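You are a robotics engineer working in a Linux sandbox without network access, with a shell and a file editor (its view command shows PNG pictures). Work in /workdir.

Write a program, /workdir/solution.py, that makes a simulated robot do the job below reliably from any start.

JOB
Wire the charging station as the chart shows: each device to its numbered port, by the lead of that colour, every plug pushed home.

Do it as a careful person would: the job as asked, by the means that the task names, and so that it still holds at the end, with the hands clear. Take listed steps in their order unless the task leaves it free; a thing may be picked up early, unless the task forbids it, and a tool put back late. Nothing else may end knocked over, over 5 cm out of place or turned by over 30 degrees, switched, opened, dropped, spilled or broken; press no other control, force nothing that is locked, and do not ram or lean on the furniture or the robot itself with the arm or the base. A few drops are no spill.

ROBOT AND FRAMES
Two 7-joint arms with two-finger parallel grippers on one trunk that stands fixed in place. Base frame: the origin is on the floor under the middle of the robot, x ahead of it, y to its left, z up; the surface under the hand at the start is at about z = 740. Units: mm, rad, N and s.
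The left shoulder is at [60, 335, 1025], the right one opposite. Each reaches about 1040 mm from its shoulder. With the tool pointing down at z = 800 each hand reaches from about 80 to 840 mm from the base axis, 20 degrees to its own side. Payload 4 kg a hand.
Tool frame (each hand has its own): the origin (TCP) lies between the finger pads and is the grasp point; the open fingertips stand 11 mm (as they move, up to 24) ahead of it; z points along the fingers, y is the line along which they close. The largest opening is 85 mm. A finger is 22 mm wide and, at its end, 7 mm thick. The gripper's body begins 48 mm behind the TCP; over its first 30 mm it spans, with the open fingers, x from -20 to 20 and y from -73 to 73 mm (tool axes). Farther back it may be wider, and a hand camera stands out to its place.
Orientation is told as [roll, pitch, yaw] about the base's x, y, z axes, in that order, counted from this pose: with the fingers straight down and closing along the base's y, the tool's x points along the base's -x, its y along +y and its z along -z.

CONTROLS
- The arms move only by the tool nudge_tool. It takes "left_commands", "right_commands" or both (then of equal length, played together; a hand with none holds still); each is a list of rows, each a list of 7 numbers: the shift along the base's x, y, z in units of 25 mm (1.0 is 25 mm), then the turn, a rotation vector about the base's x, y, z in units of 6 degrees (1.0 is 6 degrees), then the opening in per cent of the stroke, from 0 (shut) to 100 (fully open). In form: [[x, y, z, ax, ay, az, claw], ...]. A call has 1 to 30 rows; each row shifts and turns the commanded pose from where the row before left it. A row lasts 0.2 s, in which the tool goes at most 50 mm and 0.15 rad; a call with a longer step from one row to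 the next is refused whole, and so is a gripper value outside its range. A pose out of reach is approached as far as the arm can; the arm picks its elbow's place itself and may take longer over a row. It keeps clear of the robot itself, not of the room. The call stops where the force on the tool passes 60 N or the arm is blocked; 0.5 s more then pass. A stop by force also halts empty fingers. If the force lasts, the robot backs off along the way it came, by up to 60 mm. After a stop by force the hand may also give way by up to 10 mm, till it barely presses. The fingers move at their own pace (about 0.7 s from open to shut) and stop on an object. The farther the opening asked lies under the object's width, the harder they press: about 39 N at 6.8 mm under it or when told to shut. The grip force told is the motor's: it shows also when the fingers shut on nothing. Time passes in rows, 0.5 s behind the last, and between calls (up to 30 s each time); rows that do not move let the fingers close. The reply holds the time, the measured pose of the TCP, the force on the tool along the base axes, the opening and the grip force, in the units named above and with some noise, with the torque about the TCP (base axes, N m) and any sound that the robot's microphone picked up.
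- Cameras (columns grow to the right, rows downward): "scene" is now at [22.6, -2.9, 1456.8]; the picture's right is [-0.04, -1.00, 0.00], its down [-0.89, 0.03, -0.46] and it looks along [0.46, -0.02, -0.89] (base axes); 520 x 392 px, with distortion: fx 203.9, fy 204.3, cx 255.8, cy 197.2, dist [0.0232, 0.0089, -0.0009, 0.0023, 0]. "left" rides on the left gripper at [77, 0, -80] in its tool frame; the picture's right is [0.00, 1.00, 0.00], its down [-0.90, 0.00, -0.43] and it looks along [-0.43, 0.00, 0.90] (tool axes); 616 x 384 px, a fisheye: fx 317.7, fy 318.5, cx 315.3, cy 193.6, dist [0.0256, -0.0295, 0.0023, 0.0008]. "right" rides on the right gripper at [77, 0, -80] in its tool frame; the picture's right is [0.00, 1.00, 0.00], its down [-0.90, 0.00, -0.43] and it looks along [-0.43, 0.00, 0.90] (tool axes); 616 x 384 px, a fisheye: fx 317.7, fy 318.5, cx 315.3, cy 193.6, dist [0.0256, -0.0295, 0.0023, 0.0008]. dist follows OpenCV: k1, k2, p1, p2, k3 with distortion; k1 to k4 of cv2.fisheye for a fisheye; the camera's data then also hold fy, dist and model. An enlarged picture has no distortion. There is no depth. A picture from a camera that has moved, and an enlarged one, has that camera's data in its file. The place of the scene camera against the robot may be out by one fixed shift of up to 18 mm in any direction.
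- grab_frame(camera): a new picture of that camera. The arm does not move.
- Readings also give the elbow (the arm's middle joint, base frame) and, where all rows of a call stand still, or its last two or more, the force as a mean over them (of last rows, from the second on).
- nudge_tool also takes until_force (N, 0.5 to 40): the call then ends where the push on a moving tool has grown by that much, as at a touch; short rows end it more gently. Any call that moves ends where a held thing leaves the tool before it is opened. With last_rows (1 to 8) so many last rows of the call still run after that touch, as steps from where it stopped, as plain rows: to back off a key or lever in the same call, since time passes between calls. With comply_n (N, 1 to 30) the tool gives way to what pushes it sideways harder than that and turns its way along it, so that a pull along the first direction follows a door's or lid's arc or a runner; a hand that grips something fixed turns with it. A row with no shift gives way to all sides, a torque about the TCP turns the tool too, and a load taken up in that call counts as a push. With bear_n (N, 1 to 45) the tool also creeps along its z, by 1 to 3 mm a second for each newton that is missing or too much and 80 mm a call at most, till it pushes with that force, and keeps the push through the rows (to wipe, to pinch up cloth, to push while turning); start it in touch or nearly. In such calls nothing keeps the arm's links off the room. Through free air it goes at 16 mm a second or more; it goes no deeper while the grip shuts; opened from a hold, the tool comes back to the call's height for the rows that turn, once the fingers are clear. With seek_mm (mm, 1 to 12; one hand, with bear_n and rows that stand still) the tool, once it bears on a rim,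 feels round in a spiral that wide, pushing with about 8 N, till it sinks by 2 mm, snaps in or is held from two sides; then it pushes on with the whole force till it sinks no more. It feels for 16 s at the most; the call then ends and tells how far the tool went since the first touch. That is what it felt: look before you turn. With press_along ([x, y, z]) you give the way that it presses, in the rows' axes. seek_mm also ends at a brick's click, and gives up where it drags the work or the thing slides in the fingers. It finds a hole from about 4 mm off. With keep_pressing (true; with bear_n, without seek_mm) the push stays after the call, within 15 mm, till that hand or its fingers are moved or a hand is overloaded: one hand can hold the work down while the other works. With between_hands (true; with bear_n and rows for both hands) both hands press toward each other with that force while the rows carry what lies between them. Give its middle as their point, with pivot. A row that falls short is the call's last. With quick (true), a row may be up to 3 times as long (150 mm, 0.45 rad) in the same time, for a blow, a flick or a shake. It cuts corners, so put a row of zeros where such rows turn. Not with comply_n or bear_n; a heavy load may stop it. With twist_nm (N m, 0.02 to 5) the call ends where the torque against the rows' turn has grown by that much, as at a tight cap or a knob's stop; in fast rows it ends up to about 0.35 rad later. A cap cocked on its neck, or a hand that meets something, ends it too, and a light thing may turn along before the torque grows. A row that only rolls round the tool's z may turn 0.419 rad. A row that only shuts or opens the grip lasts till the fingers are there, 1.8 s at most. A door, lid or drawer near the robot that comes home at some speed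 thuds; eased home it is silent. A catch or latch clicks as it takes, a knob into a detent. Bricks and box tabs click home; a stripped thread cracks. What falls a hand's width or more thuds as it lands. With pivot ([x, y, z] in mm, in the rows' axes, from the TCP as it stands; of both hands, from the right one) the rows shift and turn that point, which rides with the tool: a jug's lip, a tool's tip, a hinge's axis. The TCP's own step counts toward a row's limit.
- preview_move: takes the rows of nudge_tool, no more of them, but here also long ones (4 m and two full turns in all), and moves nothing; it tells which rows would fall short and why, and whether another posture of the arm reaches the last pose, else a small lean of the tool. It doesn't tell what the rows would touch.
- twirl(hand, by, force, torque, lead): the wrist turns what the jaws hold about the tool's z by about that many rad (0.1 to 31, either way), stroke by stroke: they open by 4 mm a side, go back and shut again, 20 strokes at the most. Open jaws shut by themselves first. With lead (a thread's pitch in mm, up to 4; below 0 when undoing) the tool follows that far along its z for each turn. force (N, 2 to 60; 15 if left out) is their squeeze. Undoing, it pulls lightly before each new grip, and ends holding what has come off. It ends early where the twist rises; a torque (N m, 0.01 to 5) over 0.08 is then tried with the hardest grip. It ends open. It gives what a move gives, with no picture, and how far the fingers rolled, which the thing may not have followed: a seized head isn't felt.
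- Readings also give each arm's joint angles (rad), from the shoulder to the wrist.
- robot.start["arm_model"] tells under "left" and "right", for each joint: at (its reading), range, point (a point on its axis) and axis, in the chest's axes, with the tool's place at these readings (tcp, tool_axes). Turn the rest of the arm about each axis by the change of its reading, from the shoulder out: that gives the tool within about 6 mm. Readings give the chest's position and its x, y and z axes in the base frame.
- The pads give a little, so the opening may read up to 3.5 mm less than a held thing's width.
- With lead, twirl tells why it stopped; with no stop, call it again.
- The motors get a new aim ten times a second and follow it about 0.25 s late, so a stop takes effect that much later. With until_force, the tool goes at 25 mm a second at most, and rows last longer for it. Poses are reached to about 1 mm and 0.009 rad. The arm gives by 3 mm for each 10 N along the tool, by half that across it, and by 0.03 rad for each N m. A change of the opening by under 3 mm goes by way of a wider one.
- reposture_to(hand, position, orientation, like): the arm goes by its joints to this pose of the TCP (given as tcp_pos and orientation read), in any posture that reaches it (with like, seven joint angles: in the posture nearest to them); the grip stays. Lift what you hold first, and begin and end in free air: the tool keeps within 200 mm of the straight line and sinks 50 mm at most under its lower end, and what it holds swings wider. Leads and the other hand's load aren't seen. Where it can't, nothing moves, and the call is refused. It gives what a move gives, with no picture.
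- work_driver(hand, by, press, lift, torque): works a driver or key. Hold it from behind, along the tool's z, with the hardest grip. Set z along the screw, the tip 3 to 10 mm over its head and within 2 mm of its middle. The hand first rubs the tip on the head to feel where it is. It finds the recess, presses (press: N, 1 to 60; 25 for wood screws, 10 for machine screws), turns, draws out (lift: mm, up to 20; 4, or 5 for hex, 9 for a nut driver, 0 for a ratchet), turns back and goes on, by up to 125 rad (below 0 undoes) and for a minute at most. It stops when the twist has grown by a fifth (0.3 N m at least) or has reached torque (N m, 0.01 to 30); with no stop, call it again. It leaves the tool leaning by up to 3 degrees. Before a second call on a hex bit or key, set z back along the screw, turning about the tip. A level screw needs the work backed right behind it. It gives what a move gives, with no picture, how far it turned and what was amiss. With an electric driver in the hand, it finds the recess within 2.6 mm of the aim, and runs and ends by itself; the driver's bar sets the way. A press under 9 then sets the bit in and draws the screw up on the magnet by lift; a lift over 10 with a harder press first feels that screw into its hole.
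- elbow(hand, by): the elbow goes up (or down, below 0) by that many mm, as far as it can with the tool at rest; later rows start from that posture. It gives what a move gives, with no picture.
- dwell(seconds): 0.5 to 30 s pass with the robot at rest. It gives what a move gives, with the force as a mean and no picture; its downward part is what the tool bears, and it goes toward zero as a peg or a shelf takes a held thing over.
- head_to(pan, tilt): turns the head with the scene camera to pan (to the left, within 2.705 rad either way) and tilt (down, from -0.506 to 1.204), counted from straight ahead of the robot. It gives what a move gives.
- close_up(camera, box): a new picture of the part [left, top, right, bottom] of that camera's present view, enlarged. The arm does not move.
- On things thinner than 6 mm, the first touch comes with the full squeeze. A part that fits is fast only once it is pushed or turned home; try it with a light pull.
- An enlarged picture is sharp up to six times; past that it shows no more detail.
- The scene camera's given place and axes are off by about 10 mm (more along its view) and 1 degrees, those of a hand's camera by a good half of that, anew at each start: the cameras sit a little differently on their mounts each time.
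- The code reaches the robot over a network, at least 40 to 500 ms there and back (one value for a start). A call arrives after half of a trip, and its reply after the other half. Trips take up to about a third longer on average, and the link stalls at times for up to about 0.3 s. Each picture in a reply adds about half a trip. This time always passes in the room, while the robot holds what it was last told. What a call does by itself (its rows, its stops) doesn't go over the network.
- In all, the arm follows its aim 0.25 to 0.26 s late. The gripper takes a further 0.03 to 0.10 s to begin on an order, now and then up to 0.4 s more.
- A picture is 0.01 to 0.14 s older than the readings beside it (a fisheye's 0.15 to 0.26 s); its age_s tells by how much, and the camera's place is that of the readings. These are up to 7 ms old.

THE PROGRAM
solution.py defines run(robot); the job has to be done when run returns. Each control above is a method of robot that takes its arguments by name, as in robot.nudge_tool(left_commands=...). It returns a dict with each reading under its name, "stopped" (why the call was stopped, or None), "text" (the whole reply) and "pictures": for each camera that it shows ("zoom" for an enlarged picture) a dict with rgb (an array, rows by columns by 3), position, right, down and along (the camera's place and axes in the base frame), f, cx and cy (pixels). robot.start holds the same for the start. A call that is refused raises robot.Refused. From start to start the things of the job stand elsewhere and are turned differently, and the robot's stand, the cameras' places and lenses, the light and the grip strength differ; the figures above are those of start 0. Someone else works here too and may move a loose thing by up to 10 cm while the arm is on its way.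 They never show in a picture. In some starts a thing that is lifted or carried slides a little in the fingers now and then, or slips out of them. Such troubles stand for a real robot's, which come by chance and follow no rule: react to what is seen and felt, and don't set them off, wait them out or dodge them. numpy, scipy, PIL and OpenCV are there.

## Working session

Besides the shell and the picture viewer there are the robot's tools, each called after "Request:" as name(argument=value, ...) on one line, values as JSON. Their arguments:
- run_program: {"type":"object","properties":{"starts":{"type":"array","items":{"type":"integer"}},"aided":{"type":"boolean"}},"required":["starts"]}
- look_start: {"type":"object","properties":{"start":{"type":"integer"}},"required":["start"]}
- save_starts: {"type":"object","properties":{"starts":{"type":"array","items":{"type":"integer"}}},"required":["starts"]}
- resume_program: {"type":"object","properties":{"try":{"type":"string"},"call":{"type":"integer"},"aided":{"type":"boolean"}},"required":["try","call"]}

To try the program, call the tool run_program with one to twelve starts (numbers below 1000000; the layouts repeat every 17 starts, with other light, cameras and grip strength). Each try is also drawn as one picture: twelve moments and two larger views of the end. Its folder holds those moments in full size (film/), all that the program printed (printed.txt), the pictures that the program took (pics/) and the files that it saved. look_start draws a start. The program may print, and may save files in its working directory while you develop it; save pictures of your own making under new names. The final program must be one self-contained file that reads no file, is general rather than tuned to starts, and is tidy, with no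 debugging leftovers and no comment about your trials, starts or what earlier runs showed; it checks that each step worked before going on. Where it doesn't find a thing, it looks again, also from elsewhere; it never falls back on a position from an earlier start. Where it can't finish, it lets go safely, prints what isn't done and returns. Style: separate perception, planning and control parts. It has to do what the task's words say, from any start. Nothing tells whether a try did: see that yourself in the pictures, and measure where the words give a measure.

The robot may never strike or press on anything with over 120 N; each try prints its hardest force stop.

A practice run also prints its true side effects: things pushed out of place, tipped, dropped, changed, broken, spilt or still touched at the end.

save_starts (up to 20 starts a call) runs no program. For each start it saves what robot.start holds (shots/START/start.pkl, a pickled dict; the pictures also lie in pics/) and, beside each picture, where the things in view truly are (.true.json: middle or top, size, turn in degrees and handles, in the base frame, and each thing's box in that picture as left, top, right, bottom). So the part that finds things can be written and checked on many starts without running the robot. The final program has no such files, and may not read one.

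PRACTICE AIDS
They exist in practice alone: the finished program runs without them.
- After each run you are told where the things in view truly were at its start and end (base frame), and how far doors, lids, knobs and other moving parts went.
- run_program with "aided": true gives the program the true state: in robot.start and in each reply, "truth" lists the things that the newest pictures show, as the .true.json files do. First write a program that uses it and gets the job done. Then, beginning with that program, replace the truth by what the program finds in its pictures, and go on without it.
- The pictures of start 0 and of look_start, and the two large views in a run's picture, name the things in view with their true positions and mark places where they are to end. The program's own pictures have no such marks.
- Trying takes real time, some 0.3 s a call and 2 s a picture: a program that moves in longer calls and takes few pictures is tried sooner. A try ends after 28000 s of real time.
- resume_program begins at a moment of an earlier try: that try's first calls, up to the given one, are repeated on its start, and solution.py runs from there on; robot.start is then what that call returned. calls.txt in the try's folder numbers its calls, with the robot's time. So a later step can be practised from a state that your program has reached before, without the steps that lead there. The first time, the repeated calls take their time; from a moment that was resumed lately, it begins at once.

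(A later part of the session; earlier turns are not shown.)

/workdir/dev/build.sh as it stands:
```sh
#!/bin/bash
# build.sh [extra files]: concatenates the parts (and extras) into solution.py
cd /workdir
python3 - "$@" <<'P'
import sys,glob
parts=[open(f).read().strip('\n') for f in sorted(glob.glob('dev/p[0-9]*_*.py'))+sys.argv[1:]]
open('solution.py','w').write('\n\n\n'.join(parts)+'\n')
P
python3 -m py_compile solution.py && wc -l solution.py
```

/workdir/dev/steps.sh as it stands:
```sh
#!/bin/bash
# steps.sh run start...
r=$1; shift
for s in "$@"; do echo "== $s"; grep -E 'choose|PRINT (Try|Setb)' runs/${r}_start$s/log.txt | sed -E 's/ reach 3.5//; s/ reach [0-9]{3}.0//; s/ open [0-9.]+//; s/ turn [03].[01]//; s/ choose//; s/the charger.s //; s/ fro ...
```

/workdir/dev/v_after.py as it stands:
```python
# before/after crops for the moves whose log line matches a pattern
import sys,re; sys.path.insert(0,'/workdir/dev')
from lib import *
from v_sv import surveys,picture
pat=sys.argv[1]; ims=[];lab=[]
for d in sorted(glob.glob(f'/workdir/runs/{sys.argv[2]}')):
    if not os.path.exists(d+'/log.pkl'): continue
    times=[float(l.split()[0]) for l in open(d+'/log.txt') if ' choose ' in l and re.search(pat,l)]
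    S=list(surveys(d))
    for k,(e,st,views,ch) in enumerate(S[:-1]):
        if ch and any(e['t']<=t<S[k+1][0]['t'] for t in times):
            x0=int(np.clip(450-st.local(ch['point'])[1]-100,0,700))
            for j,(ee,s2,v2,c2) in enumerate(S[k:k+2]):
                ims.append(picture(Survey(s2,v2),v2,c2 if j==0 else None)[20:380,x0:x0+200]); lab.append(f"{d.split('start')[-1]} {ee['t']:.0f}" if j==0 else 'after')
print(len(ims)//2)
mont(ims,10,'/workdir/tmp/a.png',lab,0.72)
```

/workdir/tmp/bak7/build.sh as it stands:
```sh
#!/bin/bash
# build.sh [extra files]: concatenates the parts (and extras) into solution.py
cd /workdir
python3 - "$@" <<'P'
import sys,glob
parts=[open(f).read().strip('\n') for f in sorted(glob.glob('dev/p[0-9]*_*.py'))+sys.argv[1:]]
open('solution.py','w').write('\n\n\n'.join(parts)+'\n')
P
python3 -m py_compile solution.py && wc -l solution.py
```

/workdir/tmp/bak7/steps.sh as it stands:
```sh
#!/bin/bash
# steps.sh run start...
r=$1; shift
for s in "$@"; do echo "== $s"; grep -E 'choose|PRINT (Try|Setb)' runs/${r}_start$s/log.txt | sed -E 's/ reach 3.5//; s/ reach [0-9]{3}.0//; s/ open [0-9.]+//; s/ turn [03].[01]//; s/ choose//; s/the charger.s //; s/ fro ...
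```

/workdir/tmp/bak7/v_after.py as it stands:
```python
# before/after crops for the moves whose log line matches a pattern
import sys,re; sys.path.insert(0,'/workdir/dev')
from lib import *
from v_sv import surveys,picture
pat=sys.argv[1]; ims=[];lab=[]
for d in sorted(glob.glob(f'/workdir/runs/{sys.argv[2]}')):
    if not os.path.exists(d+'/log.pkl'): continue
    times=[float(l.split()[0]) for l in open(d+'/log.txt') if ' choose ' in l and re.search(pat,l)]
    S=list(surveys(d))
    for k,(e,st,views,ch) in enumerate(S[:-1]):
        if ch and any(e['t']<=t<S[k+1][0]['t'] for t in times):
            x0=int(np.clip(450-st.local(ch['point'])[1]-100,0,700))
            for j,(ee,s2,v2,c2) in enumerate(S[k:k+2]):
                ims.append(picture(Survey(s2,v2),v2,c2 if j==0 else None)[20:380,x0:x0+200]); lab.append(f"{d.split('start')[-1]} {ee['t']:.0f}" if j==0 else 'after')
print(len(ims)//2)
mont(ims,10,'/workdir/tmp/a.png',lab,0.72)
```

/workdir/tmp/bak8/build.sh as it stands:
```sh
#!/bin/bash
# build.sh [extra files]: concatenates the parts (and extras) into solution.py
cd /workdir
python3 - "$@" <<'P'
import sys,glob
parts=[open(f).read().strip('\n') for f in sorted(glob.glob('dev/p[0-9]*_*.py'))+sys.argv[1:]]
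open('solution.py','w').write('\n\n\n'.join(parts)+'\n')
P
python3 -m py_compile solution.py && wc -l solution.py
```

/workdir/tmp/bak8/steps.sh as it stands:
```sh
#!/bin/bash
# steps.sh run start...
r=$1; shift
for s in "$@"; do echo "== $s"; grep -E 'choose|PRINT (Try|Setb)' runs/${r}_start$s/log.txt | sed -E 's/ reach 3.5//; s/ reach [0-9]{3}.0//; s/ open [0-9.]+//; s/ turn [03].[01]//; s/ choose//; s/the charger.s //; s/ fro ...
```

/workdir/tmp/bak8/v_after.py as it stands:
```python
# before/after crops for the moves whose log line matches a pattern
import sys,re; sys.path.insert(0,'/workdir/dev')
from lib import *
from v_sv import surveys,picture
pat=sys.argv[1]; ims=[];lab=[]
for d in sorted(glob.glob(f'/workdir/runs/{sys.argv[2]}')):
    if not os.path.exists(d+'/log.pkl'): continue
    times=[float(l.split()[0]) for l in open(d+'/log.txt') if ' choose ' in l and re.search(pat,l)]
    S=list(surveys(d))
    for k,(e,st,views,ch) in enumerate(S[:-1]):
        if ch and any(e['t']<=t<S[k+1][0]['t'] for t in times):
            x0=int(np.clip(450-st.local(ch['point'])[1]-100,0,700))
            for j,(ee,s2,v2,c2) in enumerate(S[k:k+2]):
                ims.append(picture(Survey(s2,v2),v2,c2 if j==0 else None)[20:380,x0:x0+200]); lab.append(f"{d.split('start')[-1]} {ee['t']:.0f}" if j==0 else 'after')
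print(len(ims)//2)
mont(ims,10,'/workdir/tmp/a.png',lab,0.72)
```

Request:
run_program(starts=[2,3,6,7,11,15], aided=true)

```text
start 2: the program ran to its end; ended at 272 s after 169 calls; force stops 0; side effects: none; picture: runs/043_start2/film.png
truly, at the start (base frame, mm): red lead middle [431.0, 156.0, 742.0]; red plug middle [548.0, 184.0, 744.0], turned -90.0 degrees; red plug middle [547.0, 128.0, 744.0], turned -90.0 degrees; blue lead middle [371.0, -118.0, 742.0]; blue plug middle [489.0, -95.0, 744.0], turned -92.0 degrees; blue plug middle [487.0, -151.0, 744.0], turned -92.0 degrees; yellow lead middle [451.0, 256.0, 742.0]; yellow plug middle [564.0, 295.0, 744.0], turned -84.0 degrees; yellow plug middle [570.0, 240.0, 744.0], turned -84.0 degrees; green lead middle [467.0, -16.0, 742.0]; green plug middle [575.0, 37.0, 744.0], turned -77.0 degrees; green plug middle [587.0, -17.0, 744.0], turned -77.0 degrees; travel speaker middle [683.0, -95.0, 775.0], turned -90.0 degrees; pocket router middle [689.0, -195.0, 768.0], turned -90.0 degrees; power bank middle [690.0, 175.0, 768.0], turned -90.0 degrees; scrap tray middle [435.0, -430.0, 755.0], turned -90.0 degrees
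truly, at the end (base frame, mm): red lead middle [452.0, 145.0, 743.0]; red plug middle [579.0, 125.0, 744.0], turned 84.0 degrees; red plug middle [555.0, 139.0, 744.0], turned 79.0 degrees; blue lead middle [371.0, -118.0, 742.0]; blue plug middle [489.0, -95.0, 744.0], turned -92.0 degrees; blue plug middle [487.0, -151.0, 744.0], turned -92.0 degrees; yellow lead middle [447.0, -158.0, 748.0]; yellow plug middle [556.0, -121.0, 745.0], turned 118.0 degrees; yellow plug middle [560.0, -143.0, 746.0], turned 97.0 degrees; green lead middle [430.0, 56.0, 742.0]; green plug middle [542.0, 67.0, 744.0], turned -91.0 degrees; green plug middle [549.0, 52.0, 744.0], turned -85.0 degrees; switch module middle [396.0, 601.0, 752.0], turned -93.0 degrees; earpiece speaker middle [450.0, -560.0, 749.0], turned -90.0 degrees; switch module middle [396.0, 654.0, 752.0], turned -86.0 degrees; cover frame middle [430.0, 460.0, 747.0], turned -92.0 degrees

start 3: the program ran to its end; ended at 334 s after 155 calls; force stops 0; side effects: none; picture: runs/043_start3/film.png
truly, at the start (base frame, mm): red lead middle [360.0, -22.0, 742.0]; red plug middle [477.0, 4.0, 744.0], turned -91.0 degrees; red plug middle [476.0, -52.0, 744.0], turned -91.0 degrees; blue lead middle [323.0, -348.0, 742.0]; blue plug middle [419.0, -276.0, 744.0], turned -67.0 degrees; blue plug middle [441.0, -328.0, 744.0], turned -67.0 degrees; yellow lead middle [375.0, 75.0, 742.0]; yellow plug middle [479.0, 134.0, 744.0], turned -74.0 degrees; yellow plug middle [495.0, 80.0, 744.0], turned -74.0 degrees; green lead middle [353.0, -191.0, 742.0]; green plug middle [445.0, -115.0, 744.0], turned -64.0 degrees; green plug middle [469.0, -165.0, 744.0], turned -64.0 degrees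; power bank middle [590.0, 25.0, 768.0], turned -90.0 degrees; loan phone middle [612.0, 125.0, 768.0], turned -90.0 degrees; pocket router middle [589.0, -345.0, 768.0], turned -90.0 degrees; travel speaker middle [583.0, -245.0, 775.0], turned -90.0 degrees
truly, at the end (base frame, mm): red lead middle [334.0, -38.0, 743.0]; red plug middle [451.0, -38.0, 744.0], turned 95.0 degrees; red plug middle [446.0, -57.0, 744.0], turned 70.0 degrees; blue lead middle [339.0, 65.0, 743.0]; blue plug middle [454.0, 30.0, 744.0], turned 77.0 degrees; blue plug middle [439.0, 18.0, 744.0], turned 60.0 degrees; yellow lead middle [336.0, -241.0, 744.0]; yellow plug middle [454.0, -216.0, 744.0], turned 106.0 degrees; yellow plug middle [441.0, -199.0, 744.0], turned 106.0 degrees; green lead middle [353.0, -190.0, 742.0]; green plug middle [445.0, -115.0, 744.0], turned -64.0 degrees; green plug middle [469.0, -165.0, 744.0], turned -64.0 degrees; switch module middle [296.0, 557.0, 752.0], turned -92.0 degrees; switch module middle [296.0, 504.0, 752.0], turned -86.0 degrees; scrap tray middle [335.0, -580.0, 755.0], turned -90.0 degrees; switch module middle [296.0, 610.0, 752.0], turned -85.0 degrees

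start 6: the program ran to its end; ended at 348 s after 190 calls; force stops 0; side effects: none; picture: runs/043_start6/film.png
truly, at the start (base frame, mm): red lead middle [286.0, 31.0, 742.0]; red plug middle [390.0, 91.0, 744.0], turned -74.0 degrees; red plug middle [406.0, 37.0, 744.0], turned -74.0 degrees; blue lead middle [332.0, -299.0, 742.0]; blue plug middle [413.0, -211.0, 744.0], turned -56.0 degrees; blue plug middle [444.0, -257.0, 744.0], turned -56.0 degrees; yellow lead middle [327.0, 147.0, 742.0]; yellow plug middle [425.0, 216.0, 744.0], turned -68.0 degrees; yellow plug middle [446.0, 164.0, 744.0], turned -68.0 degrees; green lead middle [319.0, -172.0, 742.0]; green plug middle [424.0, -114.0, 744.0], turned -75.0 degrees; green plug middle [439.0, -168.0, 744.0], turned -75.0 degrees; power bank middle [540.0, 125.0, 768.0], turned -90.0 degrees; loan phone middle [562.0, 225.0, 768.0], turned -90.0 degrees; travel speaker middle [533.0, -145.0, 775.0], turned -90.0 degrees; pocket router middle [539.0, -245.0, 768.0], turned -90.0 degrees
truly, at the end (base frame, mm): red lead middle [287.0, 52.0, 743.0]; red plug middle [400.0, 37.0, 744.0], turned 88.0 degrees; red plug middle [397.0, 14.0, 744.0], turned 63.0 degrees; blue lead middle [297.0, 151.0, 743.0]; blue plug middle [404.0, 96.0, 744.0], turned 67.0 degrees; blue plug middle [387.0, 86.0, 744.0], turned 51.0 degrees; yellow lead middle [288.0, -54.0, 742.0]; yellow plug middle [398.0, -62.0, 744.0], turned -101.0 degrees; yellow plug middle [409.0, -78.0, 744.0], turned -96.0 degrees; green lead middle [271.0, -204.0, 743.0]; green plug middle [376.0, -145.0, 744.0], turned 125.0 degrees; green plug middle [372.0, -165.0, 744.0], turned 106.0 degrees; wide rocker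 middle [332.0, 518.0, 744.0], turned -93.0 degrees; wide rocker middle [332.0, 582.0, 744.0], turned -94.0 degrees; earpiece speaker middle [300.0, -610.0, 749.0], turned -90.0 degrees; switch module middle [246.0, 551.0, 752.0], turned -93.0 degrees

start 7: the program ran to its end; ended at 337 s after 193 calls; force stops 0; side effects: none; picture: runs/043_start7/film.png
truly, at the start (base frame, mm): red lead middle [310.0, 57.0, 742.0]; red plug middle [427.0, 86.0, 744.0], turned -89.0 degrees; red plug middle [428.0, 30.0, 744.0], turned -89.0 degrees; blue lead middle [258.0, -240.0, 742.0]; blue plug middle [347.0, -160.0, 744.0], turned -62.0 degrees; blue plug middle [374.0, -209.0, 744.0], turned -62.0 degrees; yellow lead middle [293.0, 259.0, 742.0]; yellow plug middle [411.0, 235.0, 744.0], turned -115.0 degrees; yellow plug middle [388.0, 185.0, 744.0], turned -115.0 degrees; green lead middle [311.0, -58.0, 742.0]; green plug middle [427.0, -86.0, 744.0], turned -117.0 degrees; green plug middle [402.0, -136.0, 744.0], turned -117.0 degrees; pocket router middle [539.0, -245.0, 768.0], turned -90.0 degrees; travel speaker middle [533.0, -145.0, 775.0], turned -90.0 degrees; power bank middle [540.0, 125.0, 768.0], turned -90.0 degrees; loan phone middle [562.0, 225.0, 768.0], turned -90.0 degrees
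truly, at the end (base frame, mm): red lead middle [288.0, 155.0, 742.0]; red plug middle [400.0, 144.0, 744.0], turned -101.0 degrees; red plug middle [406.0, 129.0, 744.0], turned -98.0 degrees; blue lead middle [288.0, 124.0, 744.0]; blue plug middle [407.0, 116.0, 744.0], turned 86.0 degrees; blue plug middle [397.0, 102.0, 744.0], turned 76.0 degrees; yellow lead middle [295.0, 43.0, 743.0]; yellow plug middle [408.0, 10.0, 744.0], turned 79.0 degrees; yellow plug middle [397.0, -5.0, 744.0], turned 60.0 degrees; green lead middle [284.0, -43.0, 742.0]; green plug middle [397.0, -46.0, 744.0], turned -100.0 degrees; green plug middle [401.0, -66.0, 744.0], turned -93.0 degrees; wide rocker middle [332.0, 518.0, 744.0], turned -93.0 degrees; earpiece speaker middle [300.0, -610.0, 749.0], turned -90.0 degrees; scrap tray middle [285.0, -480.0, 755.0], turned -90.0 degrees; switch module middle [246.0, 551.0, 752.0], turned -93.0 degrees

start 11: the program ran to its end; ended at 279 s after 157 calls; force stops 0; side effects: none; picture: runs/043_start11/film.png
truly, at the start (base frame, mm): red lead middle [372.0, 58.0, 742.0]; red plug middle [486.0, 95.0, 744.0], turned -86.0 degrees; red plug middle [491.0, 39.0, 744.0], turned -86.0 degrees; blue lead middle [380.0, -169.0, 742.0]; blue plug middle [495.0, -134.0, 744.0], turned -86.0 degrees; blue plug middle [498.0, -190.0, 744.0], turned -86.0 degrees; yellow lead middle [375.0, 290.0, 742.0]; yellow plug middle [487.0, 246.0, 744.0], turned -125.0 degrees; yellow plug middle [455.0, 201.0, 744.0], turned -125.0 degrees; green lead middle [416.0, -54.0, 742.0]; green plug middle [531.0, -24.0, 744.0], turned -89.0 degrees; green plug middle [532.0, -80.0, 744.0], turned -89.0 degrees; travel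 speaker middle [633.0, -95.0, 775.0], turned -90.0 degrees; pocket router middle [639.0, -195.0, 768.0], turned -90.0 degrees; power bank middle [640.0, 175.0, 768.0], turned -90.0 degrees; scrap tray middle [385.0, -430.0, 755.0], turned -90.0 degrees
truly, at the end (base frame, mm): red lead middle [405.0, 223.0, 743.0]; red plug middle [512.0, 190.0, 744.0], turned -114.0 degrees; red plug middle [515.0, 173.0, 744.0], turned -104.0 degrees; blue lead middle [391.0, 93.0, 743.0]; blue plug middle [508.0, 77.0, 744.0], turned 87.0 degrees; blue plug middle [499.0, 60.0, 744.0], turned 68.0 degrees; yellow lead middle [375.0, 290.0, 742.0]; yellow plug middle [487.0, 246.0, 744.0], turned -125.0 degrees; yellow plug middle [455.0, 201.0, 744.0], turned -125.0 degrees; green lead middle [386.0, -49.0, 743.0]; green plug middle [505.0, -66.0, 744.0], turned 88.0 degrees; green plug middle [490.0, -80.0, 744.0], turned 69.0 degrees; switch module middle [346.0, 601.0, 752.0], turned -93.0 degrees; earpiece speaker middle [400.0, -560.0, 749.0], turned -90.0 degrees; cover frame middle [380.0, 460.0, 747.0], turned -92.0 degrees; switch module middle [346.0, 654.0, 752.0], turned -86.0 degrees

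start 15: the program ran to its end; ended at 275 s after 164 calls; force stops 0; side effects: none; picture: runs/043_start15/film.png
truly, at the start (base frame, mm): red lead middle [358.0, 170.0, 742.0]; red plug middle [478.0, 168.0, 744.0], turned -105.0 degrees; red plug middle [464.0, 114.0, 744.0], turned -105.0 degrees; blue lead middle [362.0, -131.0, 742.0]; blue plug middle [478.0, -161.0, 744.0], turned -118.0 degrees; blue plug middle [452.0, -210.0, 744.0], turned -118.0 degrees; yellow lead middle [373.0, 273.0, 742.0]; yellow plug middle [493.0, 267.0, 744.0], turned -106.0 degrees; yellow plug middle [478.0, 213.0, 744.0], turned -106.0 degrees; green lead middle [330.0, 67.0, 742.0]; green plug middle [449.0, 51.0, 744.0], turned -111.0 degrees; green plug middle [429.0, -1.0, 744.0], turned -111.0 degrees; travel speaker middle [583.0, -95.0, 775.0], turned -90.0 degrees; pocket router middle [589.0, -195.0, 768.0], turned -90.0 degrees; power bank middle [590.0, 175.0, 768.0], turned -90.0 degrees; charging chart middle [794.0, 40.0, 873.0], turned -90.0 degrees
truly, at the end (base frame, mm): red lead middle [341.0, 149.0, 743.0]; red plug middle [454.0, 129.0, 744.0], turned 87.0 degrees; red plug middle [449.0, 109.0, 744.0], turned 60.0 degrees; blue lead middle [362.0, -131.0, 742.0]; blue plug middle [478.0, -161.0, 744.0], turned -118.0 degrees; blue plug middle [452.0, -210.0, 744.0], turned -118.0 degrees; yellow lead middle [318.0, -114.0, 745.0]; yellow plug middle [419.0, -54.0, 744.0], turned 125.0 degrees; yellow plug middle [422.0, -72.0, 745.0], turned 107.0 degrees; green lead middle [358.0, -31.0, 744.0]; green plug middle [470.0, -45.0, 745.0], turned 82.0 degrees; green plug middle [478.0, -33.0, 744.0], turned 84.0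 degrees; earpiece speaker middle [350.0, -560.0, 749.0], turned -90.0 degrees; switch module middle [296.0, 601.0, 752.0], turned -93.0 degrees; wide rocker middle [382.0, 568.0, 744.0], turned -93.0 degrees; cover frame middle [330.0, 460.0, 747.0], turned -92.0 degrees
```

```bash
cd /workdir && r=$(ls -td runs/* | head -1 | sed 's/runs.//; s/_start.*//'); echo $r; dev/steps.sh $r 2 3 6 7 11 15 | sed -E 's/\[[^]]*\]//g; s/\([^)]*\)//g'; python3 dev/v_after.py TIP "${r}_start*"
```

```text
043
== 2
68 INJECT edge red;68 L red  ->  LIFT;122 INJECT edge yellow;122 R yellow  ->  LIFT;176 R yellow  ->  TIP;195 INJECT edge green;195 L green  ->  LIFT;252 L green  ->  TIP; choice = attempt; File "solution.py", line 1928, in;

== 3
96 INJECT edge red;96 R red  ->  LIFT;153 R red  ->  TIP;176 INJECT edge yellow;176 R yellow  ->  LIFT;234 R yellow  ->  TIP;252 INJECT edge blue;252 R blue  ->  LIFT;311 L blue  ->  TIP; choice = attempt; File "solution.py", line 1928, in;

== 6
60 INJECT edge red;60 L red  ->  LIFT;110 L red  ->  TIP;132 INJECT edge yellow;132 L yellow  ->  LIFT;183 R yellow  ->  TIP;201 INJECT edge green;201 L green  ->  LIFT;254 L green  ->  TIP;277 INJECT edge blue;277 R blue  ->  LIFT;329 L blue  ->  TIP; choice = attempt; File "solution.py", line 1928, in;

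== 7
57 INJECT edge red;57 L red  ->  LIFT;104 L red  ->  TIP;122 INJECT edge yellow;122 R yellow  ->  LIFT;174 L yellow  ->  TIP;194 INJECT edge green;194 R green  ->  LIFT;243 R green  ->  TIP;262 INJECT edge blue;262 L blue  ->  LIFT;317 L blue  ->  TIP; choice = attempt; File "solution.py", line 1928, in;

== 11
66 INJECT edge red;66 L red  ->  LIFT;116 L red  ->  TIP;134 INJECT edge green;134 R green  ->  LIFT;185 R green  ->  TIP;206 INJECT edge blue;206 L blue  ->  LIFT;260 L blue  ->  TIP; choice = attempt; File "solution.py", line 1928, in;

== 15
58 INJECT edge red;58 L red  ->  LIFT;105 L red  ->  TIP;121 INJECT edge yellow;121 L yellow  ->  LIFT;172 R yellow  ->  TIP;188 INJECT edge green;188 L green  ->  LIFT;238 R green  ->  TIP;256 L green  ->  TIP; choice = attempt; File "solution.py", line 1928, in;

20
```

View /workdir/tmp/a.png

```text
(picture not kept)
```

```bash
cd /workdir && cp -r dev tmp/bak8 && grep -n "push_over\|upright_loop\|failed_too" dev/p*.py && dev/build.sh dev/x_trace.py dev/x_edge.py && ls -td runs/* | head -3
```

```text
dev/p60_survey.py:96:    def upright_loop(self, colour):
dev/p65_plan.py:177:    def tried(self, colour, kind, failed_too=True):
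dev/p65_plan.py:180:                   for move, worked in self.history if worked or failed_too)
dev/p65_plan.py:258:        hung = self.tried(colour, lambda move: move.bend and legs_cross(move.grip.end.line), failed_too=False)
dev/p65_plan.py:282:        line = self.survey.upright_loop(colour)
dev/p80_job.py:370:    def push_over(self, start, spot, turn):
dev/p80_job.py:477:            return self.push_over(move.grip.point, spot, turn)
2089 solution.py
runs/043_start6
runs/043_start7
runs/043_start2
```

Request:
run_program(starts=[2,3,6,7,11,15], aided=true)

```text
start 2: the program ran to its end; ended at 1066 s after 564 calls; force stops 0; side effects: none; picture: runs/044_start2/film.png
truly, at the start (base frame, mm): red lead middle [431.0, 156.0, 742.0]; red plug middle [548.0, 184.0, 744.0], turned -90.0 degrees; red plug middle [547.0, 128.0, 744.0], turned -90.0 degrees; blue lead middle [371.0, -118.0, 742.0]; blue plug middle [489.0, -95.0, 744.0], turned -92.0 degrees; blue plug middle [487.0, -151.0, 744.0], turned -92.0 degrees; yellow lead middle [451.0, 256.0, 742.0]; yellow plug middle [564.0, 295.0, 744.0], turned -84.0 degrees; yellow plug middle [570.0, 240.0, 744.0], turned -84.0 degrees; green lead middle [467.0, -16.0, 742.0]; green plug middle [575.0, 37.0, 744.0], turned -77.0 degrees; green plug middle [587.0, -17.0, 744.0], turned -77.0 degrees; travel speaker middle [683.0, -95.0, 775.0], turned -90.0 degrees; pocket router middle [689.0, -195.0, 768.0], turned -90.0 degrees; power bank middle [690.0, 175.0, 768.0], turned -90.0 degrees; scrap tray middle [435.0, -430.0, 755.0], turned -90.0 degrees
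truly, at the end (base frame, mm): red lead middle [523.0, 168.0, 754.0]; red plug middle [628.0, 276.0, 768.0], turned -90.0 degrees; red plug middle [628.0, 58.0, 768.0], turned -90.0 degrees; blue lead middle [514.0, 123.0, 755.0]; blue plug middle [628.0, 176.0, 768.0], turned -90.0 degrees; blue plug middle [628.0, 94.0, 768.0], turned -90.0 degrees; yellow lead middle [513.0, -51.0, 755.0]; yellow plug middle [628.0, -13.0, 768.0], turned -90.0 degrees; yellow plug middle [628.0, -95.0, 768.0], turned -90.0 degrees; green lead middle [524.0, -84.0, 754.0]; green plug middle [628.0, 22.0, 768.0], turned -90.0 degrees; green plug middle [628.0, -194.0, 768.0], turned -90.0 degrees; switch module middle [396.0, 601.0, 752.0], turned -93.0 degrees; switch module middle [396.0, 654.0, 752.0], turned -86.0 degrees; earpiece speaker middle [450.0, -560.0, 749.0], turned -90.0 degrees; cover frame middle [430.0, 460.0, 747.0], turned -92.0 degrees
All eight plugs are home.

start 3: the program ran to its end; ended at 2109 s after 929 calls; force stops 0; side effects: none; picture: runs/044_start3/film.png
truly, at the start (base frame, mm): red lead middle [360.0, -22.0, 742.0]; red plug middle [477.0, 4.0, 744.0], turned -91.0 degrees; red plug middle [476.0, -52.0, 744.0], turned -91.0 degrees; blue lead middle [323.0, -348.0, 742.0]; blue plug middle [419.0, -276.0, 744.0], turned -67.0 degrees; blue plug middle [441.0, -328.0, 744.0], turned -67.0 degrees; yellow lead middle [375.0, 75.0, 742.0]; yellow plug middle [479.0, 134.0, 744.0], turned -74.0 degrees; yellow plug middle [495.0, 80.0, 744.0], turned -74.0 degrees; green lead middle [353.0, -191.0, 742.0]; green plug middle [445.0, -115.0, 744.0], turned -64.0 degrees; green plug middle [469.0, -165.0, 744.0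], turned -64.0 degrees; power bank middle [590.0, 25.0, 768.0], turned -90.0 degrees; loan phone middle [612.0, 125.0, 768.0], turned -90.0 degrees; pocket router middle [589.0, -345.0, 768.0], turned -90.0 degrees; travel speaker middle [583.0, -245.0, 775.0], turned -90.0 degrees
truly, at the end (base frame, mm): red lead middle [442.0, 17.0, 758.0]; red plug middle [528.0, 125.0, 768.0], turned 90.0 degrees; red plug middle [528.0, -92.0, 768.0], turned 90.0 degrees; blue lead middle [413.0, -15.0, 755.0]; blue plug middle [528.0, 26.0, 768.0], turned -90.0 degrees; blue plug middle [528.0, -56.0, 768.0], turned -90.0 degrees; yellow lead middle [413.0, -204.0, 755.0]; yellow plug middle [528.0, -164.0, 768.0], turned -90.0 degrees; yellow plug middle [528.0, -245.0, 768.0], turned -90.0 degrees; green lead middle [425.0, -243.0, 755.0]; green plug middle [528.0, -345.0, 768.0], turned 90.0 degrees; green plug middle [528.0, -128.0, 768.0], turned 90.0 degrees; switch module middle [296.0, 557.0, 752.0], turned -92.0 degrees; switch module middle [296.0, 504.0, 752.0], turned -86.0 degrees; scrap tray middle [335.0, -580.0, 755.0], turned -90.0 degrees; switch module middle [296.0, 610.0, 752.0], turned -85.0 degrees
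All eight plugs are home.

start 6: the program ran to its end; ended at 1039 s after 575 calls; force stops 0; side effects: none; picture: runs/044_start6/film.png
truly, at the start (base frame, mm): red lead middle [286.0, 31.0, 742.0]; red plug middle [390.0, 91.0, 744.0], turned -74.0 degrees; red plug middle [406.0, 37.0, 744.0], turned -74.0 degrees; blue lead middle [332.0, -299.0, 742.0]; blue plug middle [413.0, -211.0, 744.0], turned -56.0 degrees; blue plug middle [444.0, -257.0, 744.0], turned -56.0 degrees; yellow lead middle [327.0, 147.0, 742.0]; yellow plug middle [425.0, 216.0, 744.0], turned -68.0 degrees; yellow plug middle [446.0, 164.0, 744.0], turned -68.0 degrees; green lead middle [319.0, -172.0, 742.0]; green plug middle [424.0, -114.0, 744.0], turned -75.0 degrees; green plug middle [439.0, -168.0, 744.0], turned -75.0 degrees; power bank middle [540.0, 125.0, 768.0], turned -90.0 degrees; loan phone middle [562.0, 225.0, 768.0], turned -90.0 degrees; travel speaker middle [533.0, -145.0, 775.0], turned -90.0 degrees; pocket router middle [539.0, -245.0, 768.0], turned -90.0 degrees
truly, at the end (base frame, mm): red lead middle [373.0, 119.0, 755.0]; red plug middle [478.0, 8.0, 768.0], turned 90.0 degrees; red plug middle [478.0, 226.0, 768.0], turned 90.0 degrees; blue lead middle [363.0, 81.0, 755.0]; blue plug middle [478.0, 126.0, 768.0], turned -90.0 degrees; blue plug middle [478.0, 44.0, 768.0], turned -90.0 degrees; yellow lead middle [363.0, -97.0, 755.0]; yellow plug middle [478.0, -64.0, 768.0], turned -90.0 degrees; yellow plug middle [478.0, -145.0, 768.0], turned -90.0 degrees; green lead middle [374.0, -136.0, 755.0]; green plug middle [478.0, -246.0, 768.0], turned 90.0 degrees; green plug middle [478.0, -28.0, 768.0],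 turned 90.0 degrees; earpiece speaker middle [300.0, -610.0, 749.0], turned -90.0 degrees; scrap tray middle [285.0, -480.0, 755.0], turned -90.0 degrees; wide rocker middle [332.0, 518.0, 744.0], turned -93.0 degrees; wide rocker middle [332.0, 582.0, 744.0], turned -94.0 degrees
All eight plugs are home.

start 7: the program ran to its end; ended at 1952 s after 1167 calls; force stops 0; side effects: none; picture: runs/044_start7/film.png
truly, at the start (base frame, mm): red lead middle [310.0, 57.0, 742.0]; red plug middle [427.0, 86.0, 744.0], turned -89.0 degrees; red plug middle [428.0, 30.0, 744.0], turned -89.0 degrees; blue lead middle [258.0, -240.0, 742.0]; blue plug middle [347.0, -160.0, 744.0], turned -62.0 degrees; blue plug middle [374.0, -209.0, 744.0], turned -62.0 degrees; yellow lead middle [293.0, 259.0, 742.0]; yellow plug middle [411.0, 235.0, 744.0], turned -115.0 degrees; yellow plug middle [388.0, 185.0, 744.0], turned -115.0 degrees; green lead middle [311.0, -58.0, 742.0]; green plug middle [427.0, -86.0, 744.0], turned -117.0 degrees; green plug middle [402.0, -136.0, 744.0], turned -117.0 degrees; pocket router middle [539.0, -245.0, 768.0], turned -90.0 degrees; travel speaker middle [533.0, -145.0, 775.0], turned -90.0 degrees; power bank middle [540.0, 125.0, 768.0], turned -90.0 degrees; loan phone middle [562.0, 225.0, 768.0], turned -90.0 degrees
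truly, at the end (base frame, mm): red lead middle [373.0, 117.0, 753.0]; red plug middle [478.0, 225.0, 768.0], turned -90.0 degrees; red plug middle [478.0, 8.0, 768.0], turned -90.0 degrees; blue lead middle [349.0, 160.0, 752.0]; blue plug middle [404.0, 83.0, 747.0], turned 74.0 degrees; blue plug middle [477.0, 127.0, 767.0], turned 83.0 degrees; yellow lead middle [363.0, -105.0, 755.0]; yellow plug middle [478.0, -64.0, 768.0], turned -90.0 degrees; yellow plug middle [478.0, -145.0, 768.0], turned -90.0 degrees; green lead middle [374.0, -129.0, 755.0]; green plug middle [478.0, -28.0, 768.0], turned -88.0 degrees; green plug middle [478.0, -244.0, 768.0], turned -90.0 degrees; wide rocker middle [332.0, 518.0, 744.0], turned -93.0 degrees; wide rocker middle [332.0, 582.0, 744.0], turned -94.0 degrees; switch module middle [246.0, 551.0, 752.0], turned -93.0 degrees; earpiece speaker middle [300.0, -610.0, 749.0], turned -90.0 degrees
Not done: the blue plug is not home in the charger's port 1.

start 11: the program ran to its end; ended at 1130 s after 596 calls; force stops 0; side effects: none; picture: runs/044_start11/film.png
truly, at the start (base frame, mm): red lead middle [372.0, 58.0, 742.0]; red plug middle [486.0, 95.0, 744.0], turned -86.0 degrees; red plug middle [491.0, 39.0, 744.0], turned -86.0 degrees; blue lead middle [380.0, -169.0, 742.0]; blue plug middle [495.0, -134.0, 744.0], turned -86.0 degrees; blue plug middle [498.0, -190.0, 744.0], turned -86.0 degrees; yellow lead middle [375.0, 290.0, 742.0]; yellow plug middle [487.0, 246.0, 744.0], turned -125.0 degrees; yellow plug middle [455.0, 201.0, 744.0], turned -125.0 degrees; green lead middle [416.0, -54.0, 742.0]; green plug middle [531.0, -24.0, 744.0], turned -89.0 degrees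; green plug middle [532.0, -80.0, 744.0], turned -89.0 degrees; travel speaker middle [633.0, -95.0, 775.0], turned -90.0 degrees; pocket router middle [639.0, -195.0, 768.0], turned -90.0 degrees; power bank middle [640.0, 175.0, 768.0], turned -90.0 degrees; scrap tray middle [385.0, -430.0, 755.0], turned -90.0 degrees
truly, at the end (base frame, mm): red lead middle [473.0, 169.0, 754.0]; red plug middle [578.0, 276.0, 768.0], turned -90.0 degrees; red plug middle [578.0, 58.0, 768.0], turned -90.0 degrees; blue lead middle [463.0, 136.0, 756.0]; blue plug middle [578.0, 94.0, 768.0], turned 90.0 degrees; blue plug middle [578.0, 175.0, 768.0], turned 90.0 degrees; yellow lead middle [463.0, -51.0, 755.0]; yellow plug middle [578.0, -14.0, 768.0], turned -90.0 degrees; yellow plug middle [578.0, -95.0, 768.0], turned -90.0 degrees; green lead middle [474.0, -85.0, 755.0]; green plug middle [578.0, -195.0, 768.0], turned 90.0 degrees; green plug middle [578.0, 22.0, 768.0], turned 90.0 degrees; switch module middle [346.0, 601.0, 752.0], turned -93.0 degrees; earpiece speaker middle [400.0, -560.0, 749.0], turned -90.0 degrees; cover frame middle [380.0, 460.0, 747.0], turned -92.0 degrees; switch module middle [346.0, 654.0, 752.0], turned -86.0 degrees
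All eight plugs are home.

start 15: the program ran to its end; ended at 961 s after 551 calls; force stops 0; side effects: none; picture: runs/044_start15/film.png
truly, at the start (base frame, mm): red lead middle [358.0, 170.0, 742.0]; red plug middle [478.0, 168.0, 744.0], turned -105.0 degrees; red plug middle [464.0, 114.0, 744.0], turned -105.0 degrees; blue lead middle [362.0, -131.0, 742.0]; blue plug middle [478.0, -161.0, 744.0], turned -118.0 degrees; blue plug middle [452.0, -210.0, 744.0], turned -118.0 degrees; yellow lead middle [373.0, 273.0, 742.0]; yellow plug middle [493.0, 267.0, 744.0], turned -106.0 degrees; yellow plug middle [478.0, 213.0, 744.0], turned -106.0 degrees; green lead middle [330.0, 67.0, 742.0]; green plug middle [449.0, 51.0, 744.0], turned -111.0 degrees; green plug middle [429.0, -1.0, 744.0], turned -111.0 degrees; travel speaker middle [583.0, -95.0, 775.0], turned -90.0 degrees; pocket router middle [589.0, -195.0, 768.0], turned -90.0 degrees; power bank middle [590.0, 175.0, 768.0], turned -90.0 degrees; charging chart middle [794.0, 40.0, 873.0], turned -90.0 degrees
truly, at the end (base frame, mm): red lead middle [424.0, 167.0, 754.0]; red plug middle [528.0, 275.0, 768.0], turned -90.0 degrees; red plug middle [528.0, 58.0, 768.0], turned -90.0 degrees; blue lead middle [413.0, 127.0, 755.0]; blue plug middle [528.0, 175.0, 768.0], turned -90.0 degrees; blue plug middle [528.0, 94.0, 768.0], turned -90.0 degrees; yellow lead middle [413.0, -51.0, 755.0]; yellow plug middle [528.0, -14.0, 768.0], turned -90.0 degrees; yellow plug middle [528.0, -95.0, 768.0], turned -90.0 degrees; green lead middle [424.0, -85.0, 755.0]; green plug middle [528.0, -195.0, 768.0], turned 90.0 degrees; green plug middle [528.0, 22.0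, 768.0], turned 90.0 degrees; earpiece speaker middle [350.0, -560.0, 749.0], turned -90.0 degrees; switch module middle [296.0, 601.0, 752.0], turned -93.0 degrees; wide rocker middle [382.0, 568.0, 744.0], turned -93.0 degrees; cover frame middle [330.0, 460.0, 747.0], turned -92.0 degrees
All eight plugs are home.
```

```bash
cd /workdir && dev/build.sh && r=$(ls -td runs/* | head -1 | sed 's/runs.//; s/_start.*//'); echo $r; dev/steps.sh $r 2 3 6 7 11 15 | sed -E 's/\[[^]]*\]//g; s/\([^)]*\)//g; s/ +/ /g'
```

```text
1992 solution.py
044
== 2
69 INJECT edge red;69 L red -> LIFT;120 INJECT edge green;120 R green -> LIFT;176 L red -> TIP;194 R green -> TIP;214 L red -> LIFT;267 L red -> port 2;313 L red -> device 1;358 R green -> LIFT;411 L blue -> LIFT;467 INJECT edge blue;467 L blue -> LIFT;521 R green -> device 4;568 L green -> port 3;616 R yellow -> LIFT;673 R yellow -> port 4;718 R yellow -> device 3;763 L blue -> LIFT;814 L blue -> port 1;856 L blue -> device 2;

== 3
96 INJECT edge red;96 R red -> LIFT;153 INJECT edge green;153 R green -> LIFT;213 R red -> TIP;234 R green -> TIP;256 R red -> LIFT;315 L red -> LIFT;376 R red -> port 2 CROWDED;396 !the fingers did not close on the red lead alone.;406 L red reach -9.0 -> ;445 L red reach -9.0 -> ;488 R yellow -> LIFT;554 L red -> device 1;607 R red -> port 2;664 L blue -> LIFT;734 L blue -> LIFT;792 L blue -> LIFT;851 INJECT edge blue;851 L blue -> LIFT;913 L blue -> LIFT;970 L blue -> device 2;1022 R blue -> port 1;1073 R yellow -> LIFT;1133 R green -> LIFT;1196 R green -> LIFT;1253 R yellow -> LIFT;1311 R green reach -9.0 -> ;1347 R green reach -9.0 -> ;1383 R green reach -9.0 -> ;1419 R green reach 47.0 -> ;1466 R green reach 35.0 -> ;1513 R green -> device 4 CROWDED;1532 !the fingers did not close on the green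 lead alone.;1541 R green -> device 4 CROWDED;1583 L green -> LIFT;1647 R green -> device 4;1697 R green -> port 3;1747 L yellow -> LIFT;1813 R yellow -> port 4;1865 R yellow -> device 3;

== 6
61 INJECT edge red;61 L red -> LIFT;110 INJECT edge green;110 R green -> LIFT;159 L red -> TIP;179 R green -> TIP;199 R green -> LIFT;250 R green -> port 3;297 R green -> device 4;341 L yellow -> LIFT;394 INJECT edge yellow;394 R yellow -> LIFT;443 R yellow -> TIP;463 L red -> LIFT;514 L red -> device 1;558 L red -> port 2;604 L blue -> LIFT;659 L blue -> port 1;704 L blue -> device 2;746 L yellow -> LIFT;802 R yellow -> port 4;845 R yellow -> device 3;

== 7
57 INJECT edge red;57 L red -> LIFT;105 INJECT edge green;105 R green -> LIFT;154 L red -> TIP;173 R green -> TIP;193 R red -> LIFT;252 L red -> port 2;297 L red -> device 1;341 L green -> LIFT;395 R green -> port 3;439 L blue -> LIFT;457 !the fingers did not close on the blue lead alone.;467 L blue -> LIFT;522 R green -> device 4;564 L blue -> LIFT;617 R blue -> LIFT;668 R yellow -> LIFT;724 INJECT edge yellow;724 R yellow -> LIFT;772 R yellow -> TIP;791 L yellow -> LIFT;843 R yellow -> device 3;885 R yellow -> port 4;926 L blue -> LIFT;981 L blue -> port 1;996 !the fingers did not close on the blue lead alone.;1004 L blue -> device 2;1045 L blue -> port 1;1083 L blue -> port 1;1123 L blue -> port 1;1162 L blue -> port 1;1202 L blue -> port 1;1243 L blue reach -9.0 -> ;1279 L blue -> port 1;1294 !the fingers did not close on the blue lead alone.;1301 L blue -> port 1;1315 !the fingers did not close on the blue lead alone.;1322 L blue reach -9.0 -> ;1360 L blue -> port 1;1400 R blue reach -9.0 -> ;1438 L blue -> port 1;1452 !the fingers did not close on the blue lead alone.;1461 L blue -> port 1;1475 !the fingers did not close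 on the blue lead alone.;1484 L blue reach 63.0 -> ;1516 L blue -> port 1;1556 L blue -> port 1;1597 L blue reach 35.0 -> ;1631 L blue -> port 1;1646 !the fingers did not close on the blue lead alone.;1654 L blue -> port 1;1668 !the fingers did not close on the blue lead alone.;1676 L blue -> ;1710 L blue -> port 1 CROWDED;1725 !the fingers did not close on the blue lead alone.;1733 L blue reach 79.0 -> ;1767 L blue -> port 1;1806 L blue -> port 1;1847 L blue reach 35.0 -> ;1881 L blue -> ;1913 L blue -> port 1 CROWDED;

== 11
66 INJECT edge red;66 L red -> LIFT;117 INJECT edge green;117 R green -> LIFT;167 L red -> TIP;186 R green -> TIP;207 R green -> LIFT;261 L green -> port 3;309 R green -> device 4;356 L red -> LIFT;409 L red -> LIFT;461 L red -> port 2;508 L red -> device 1;555 L blue -> LIFT;610 INJECT edge blue;610 L blue -> LIFT;662 L blue -> TIP;681 L yellow -> LIFT;735 R yellow -> port 4;779 R yellow -> device 3;823 L blue -> LIFT;875 L blue -> port 1;919 L blue -> device 2;

== 15
58 INJECT edge red;58 L red -> LIFT;105 INJECT edge green;105 L green -> LIFT;155 R green -> TIP;174 L red -> port 2;214 L red -> port 2;258 L red -> device 1;306 L blue -> LIFT;358 INJECT edge blue;358 L blue -> LIFT;405 R green -> LIFT;457 R green -> device 4;500 L green -> port 3;545 L yellow -> LIFT;597 R yellow -> port 4;640 R yellow -> device 3;680 L blue -> LIFT;728 L blue -> port 1;770 L blue -> device 2;
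```

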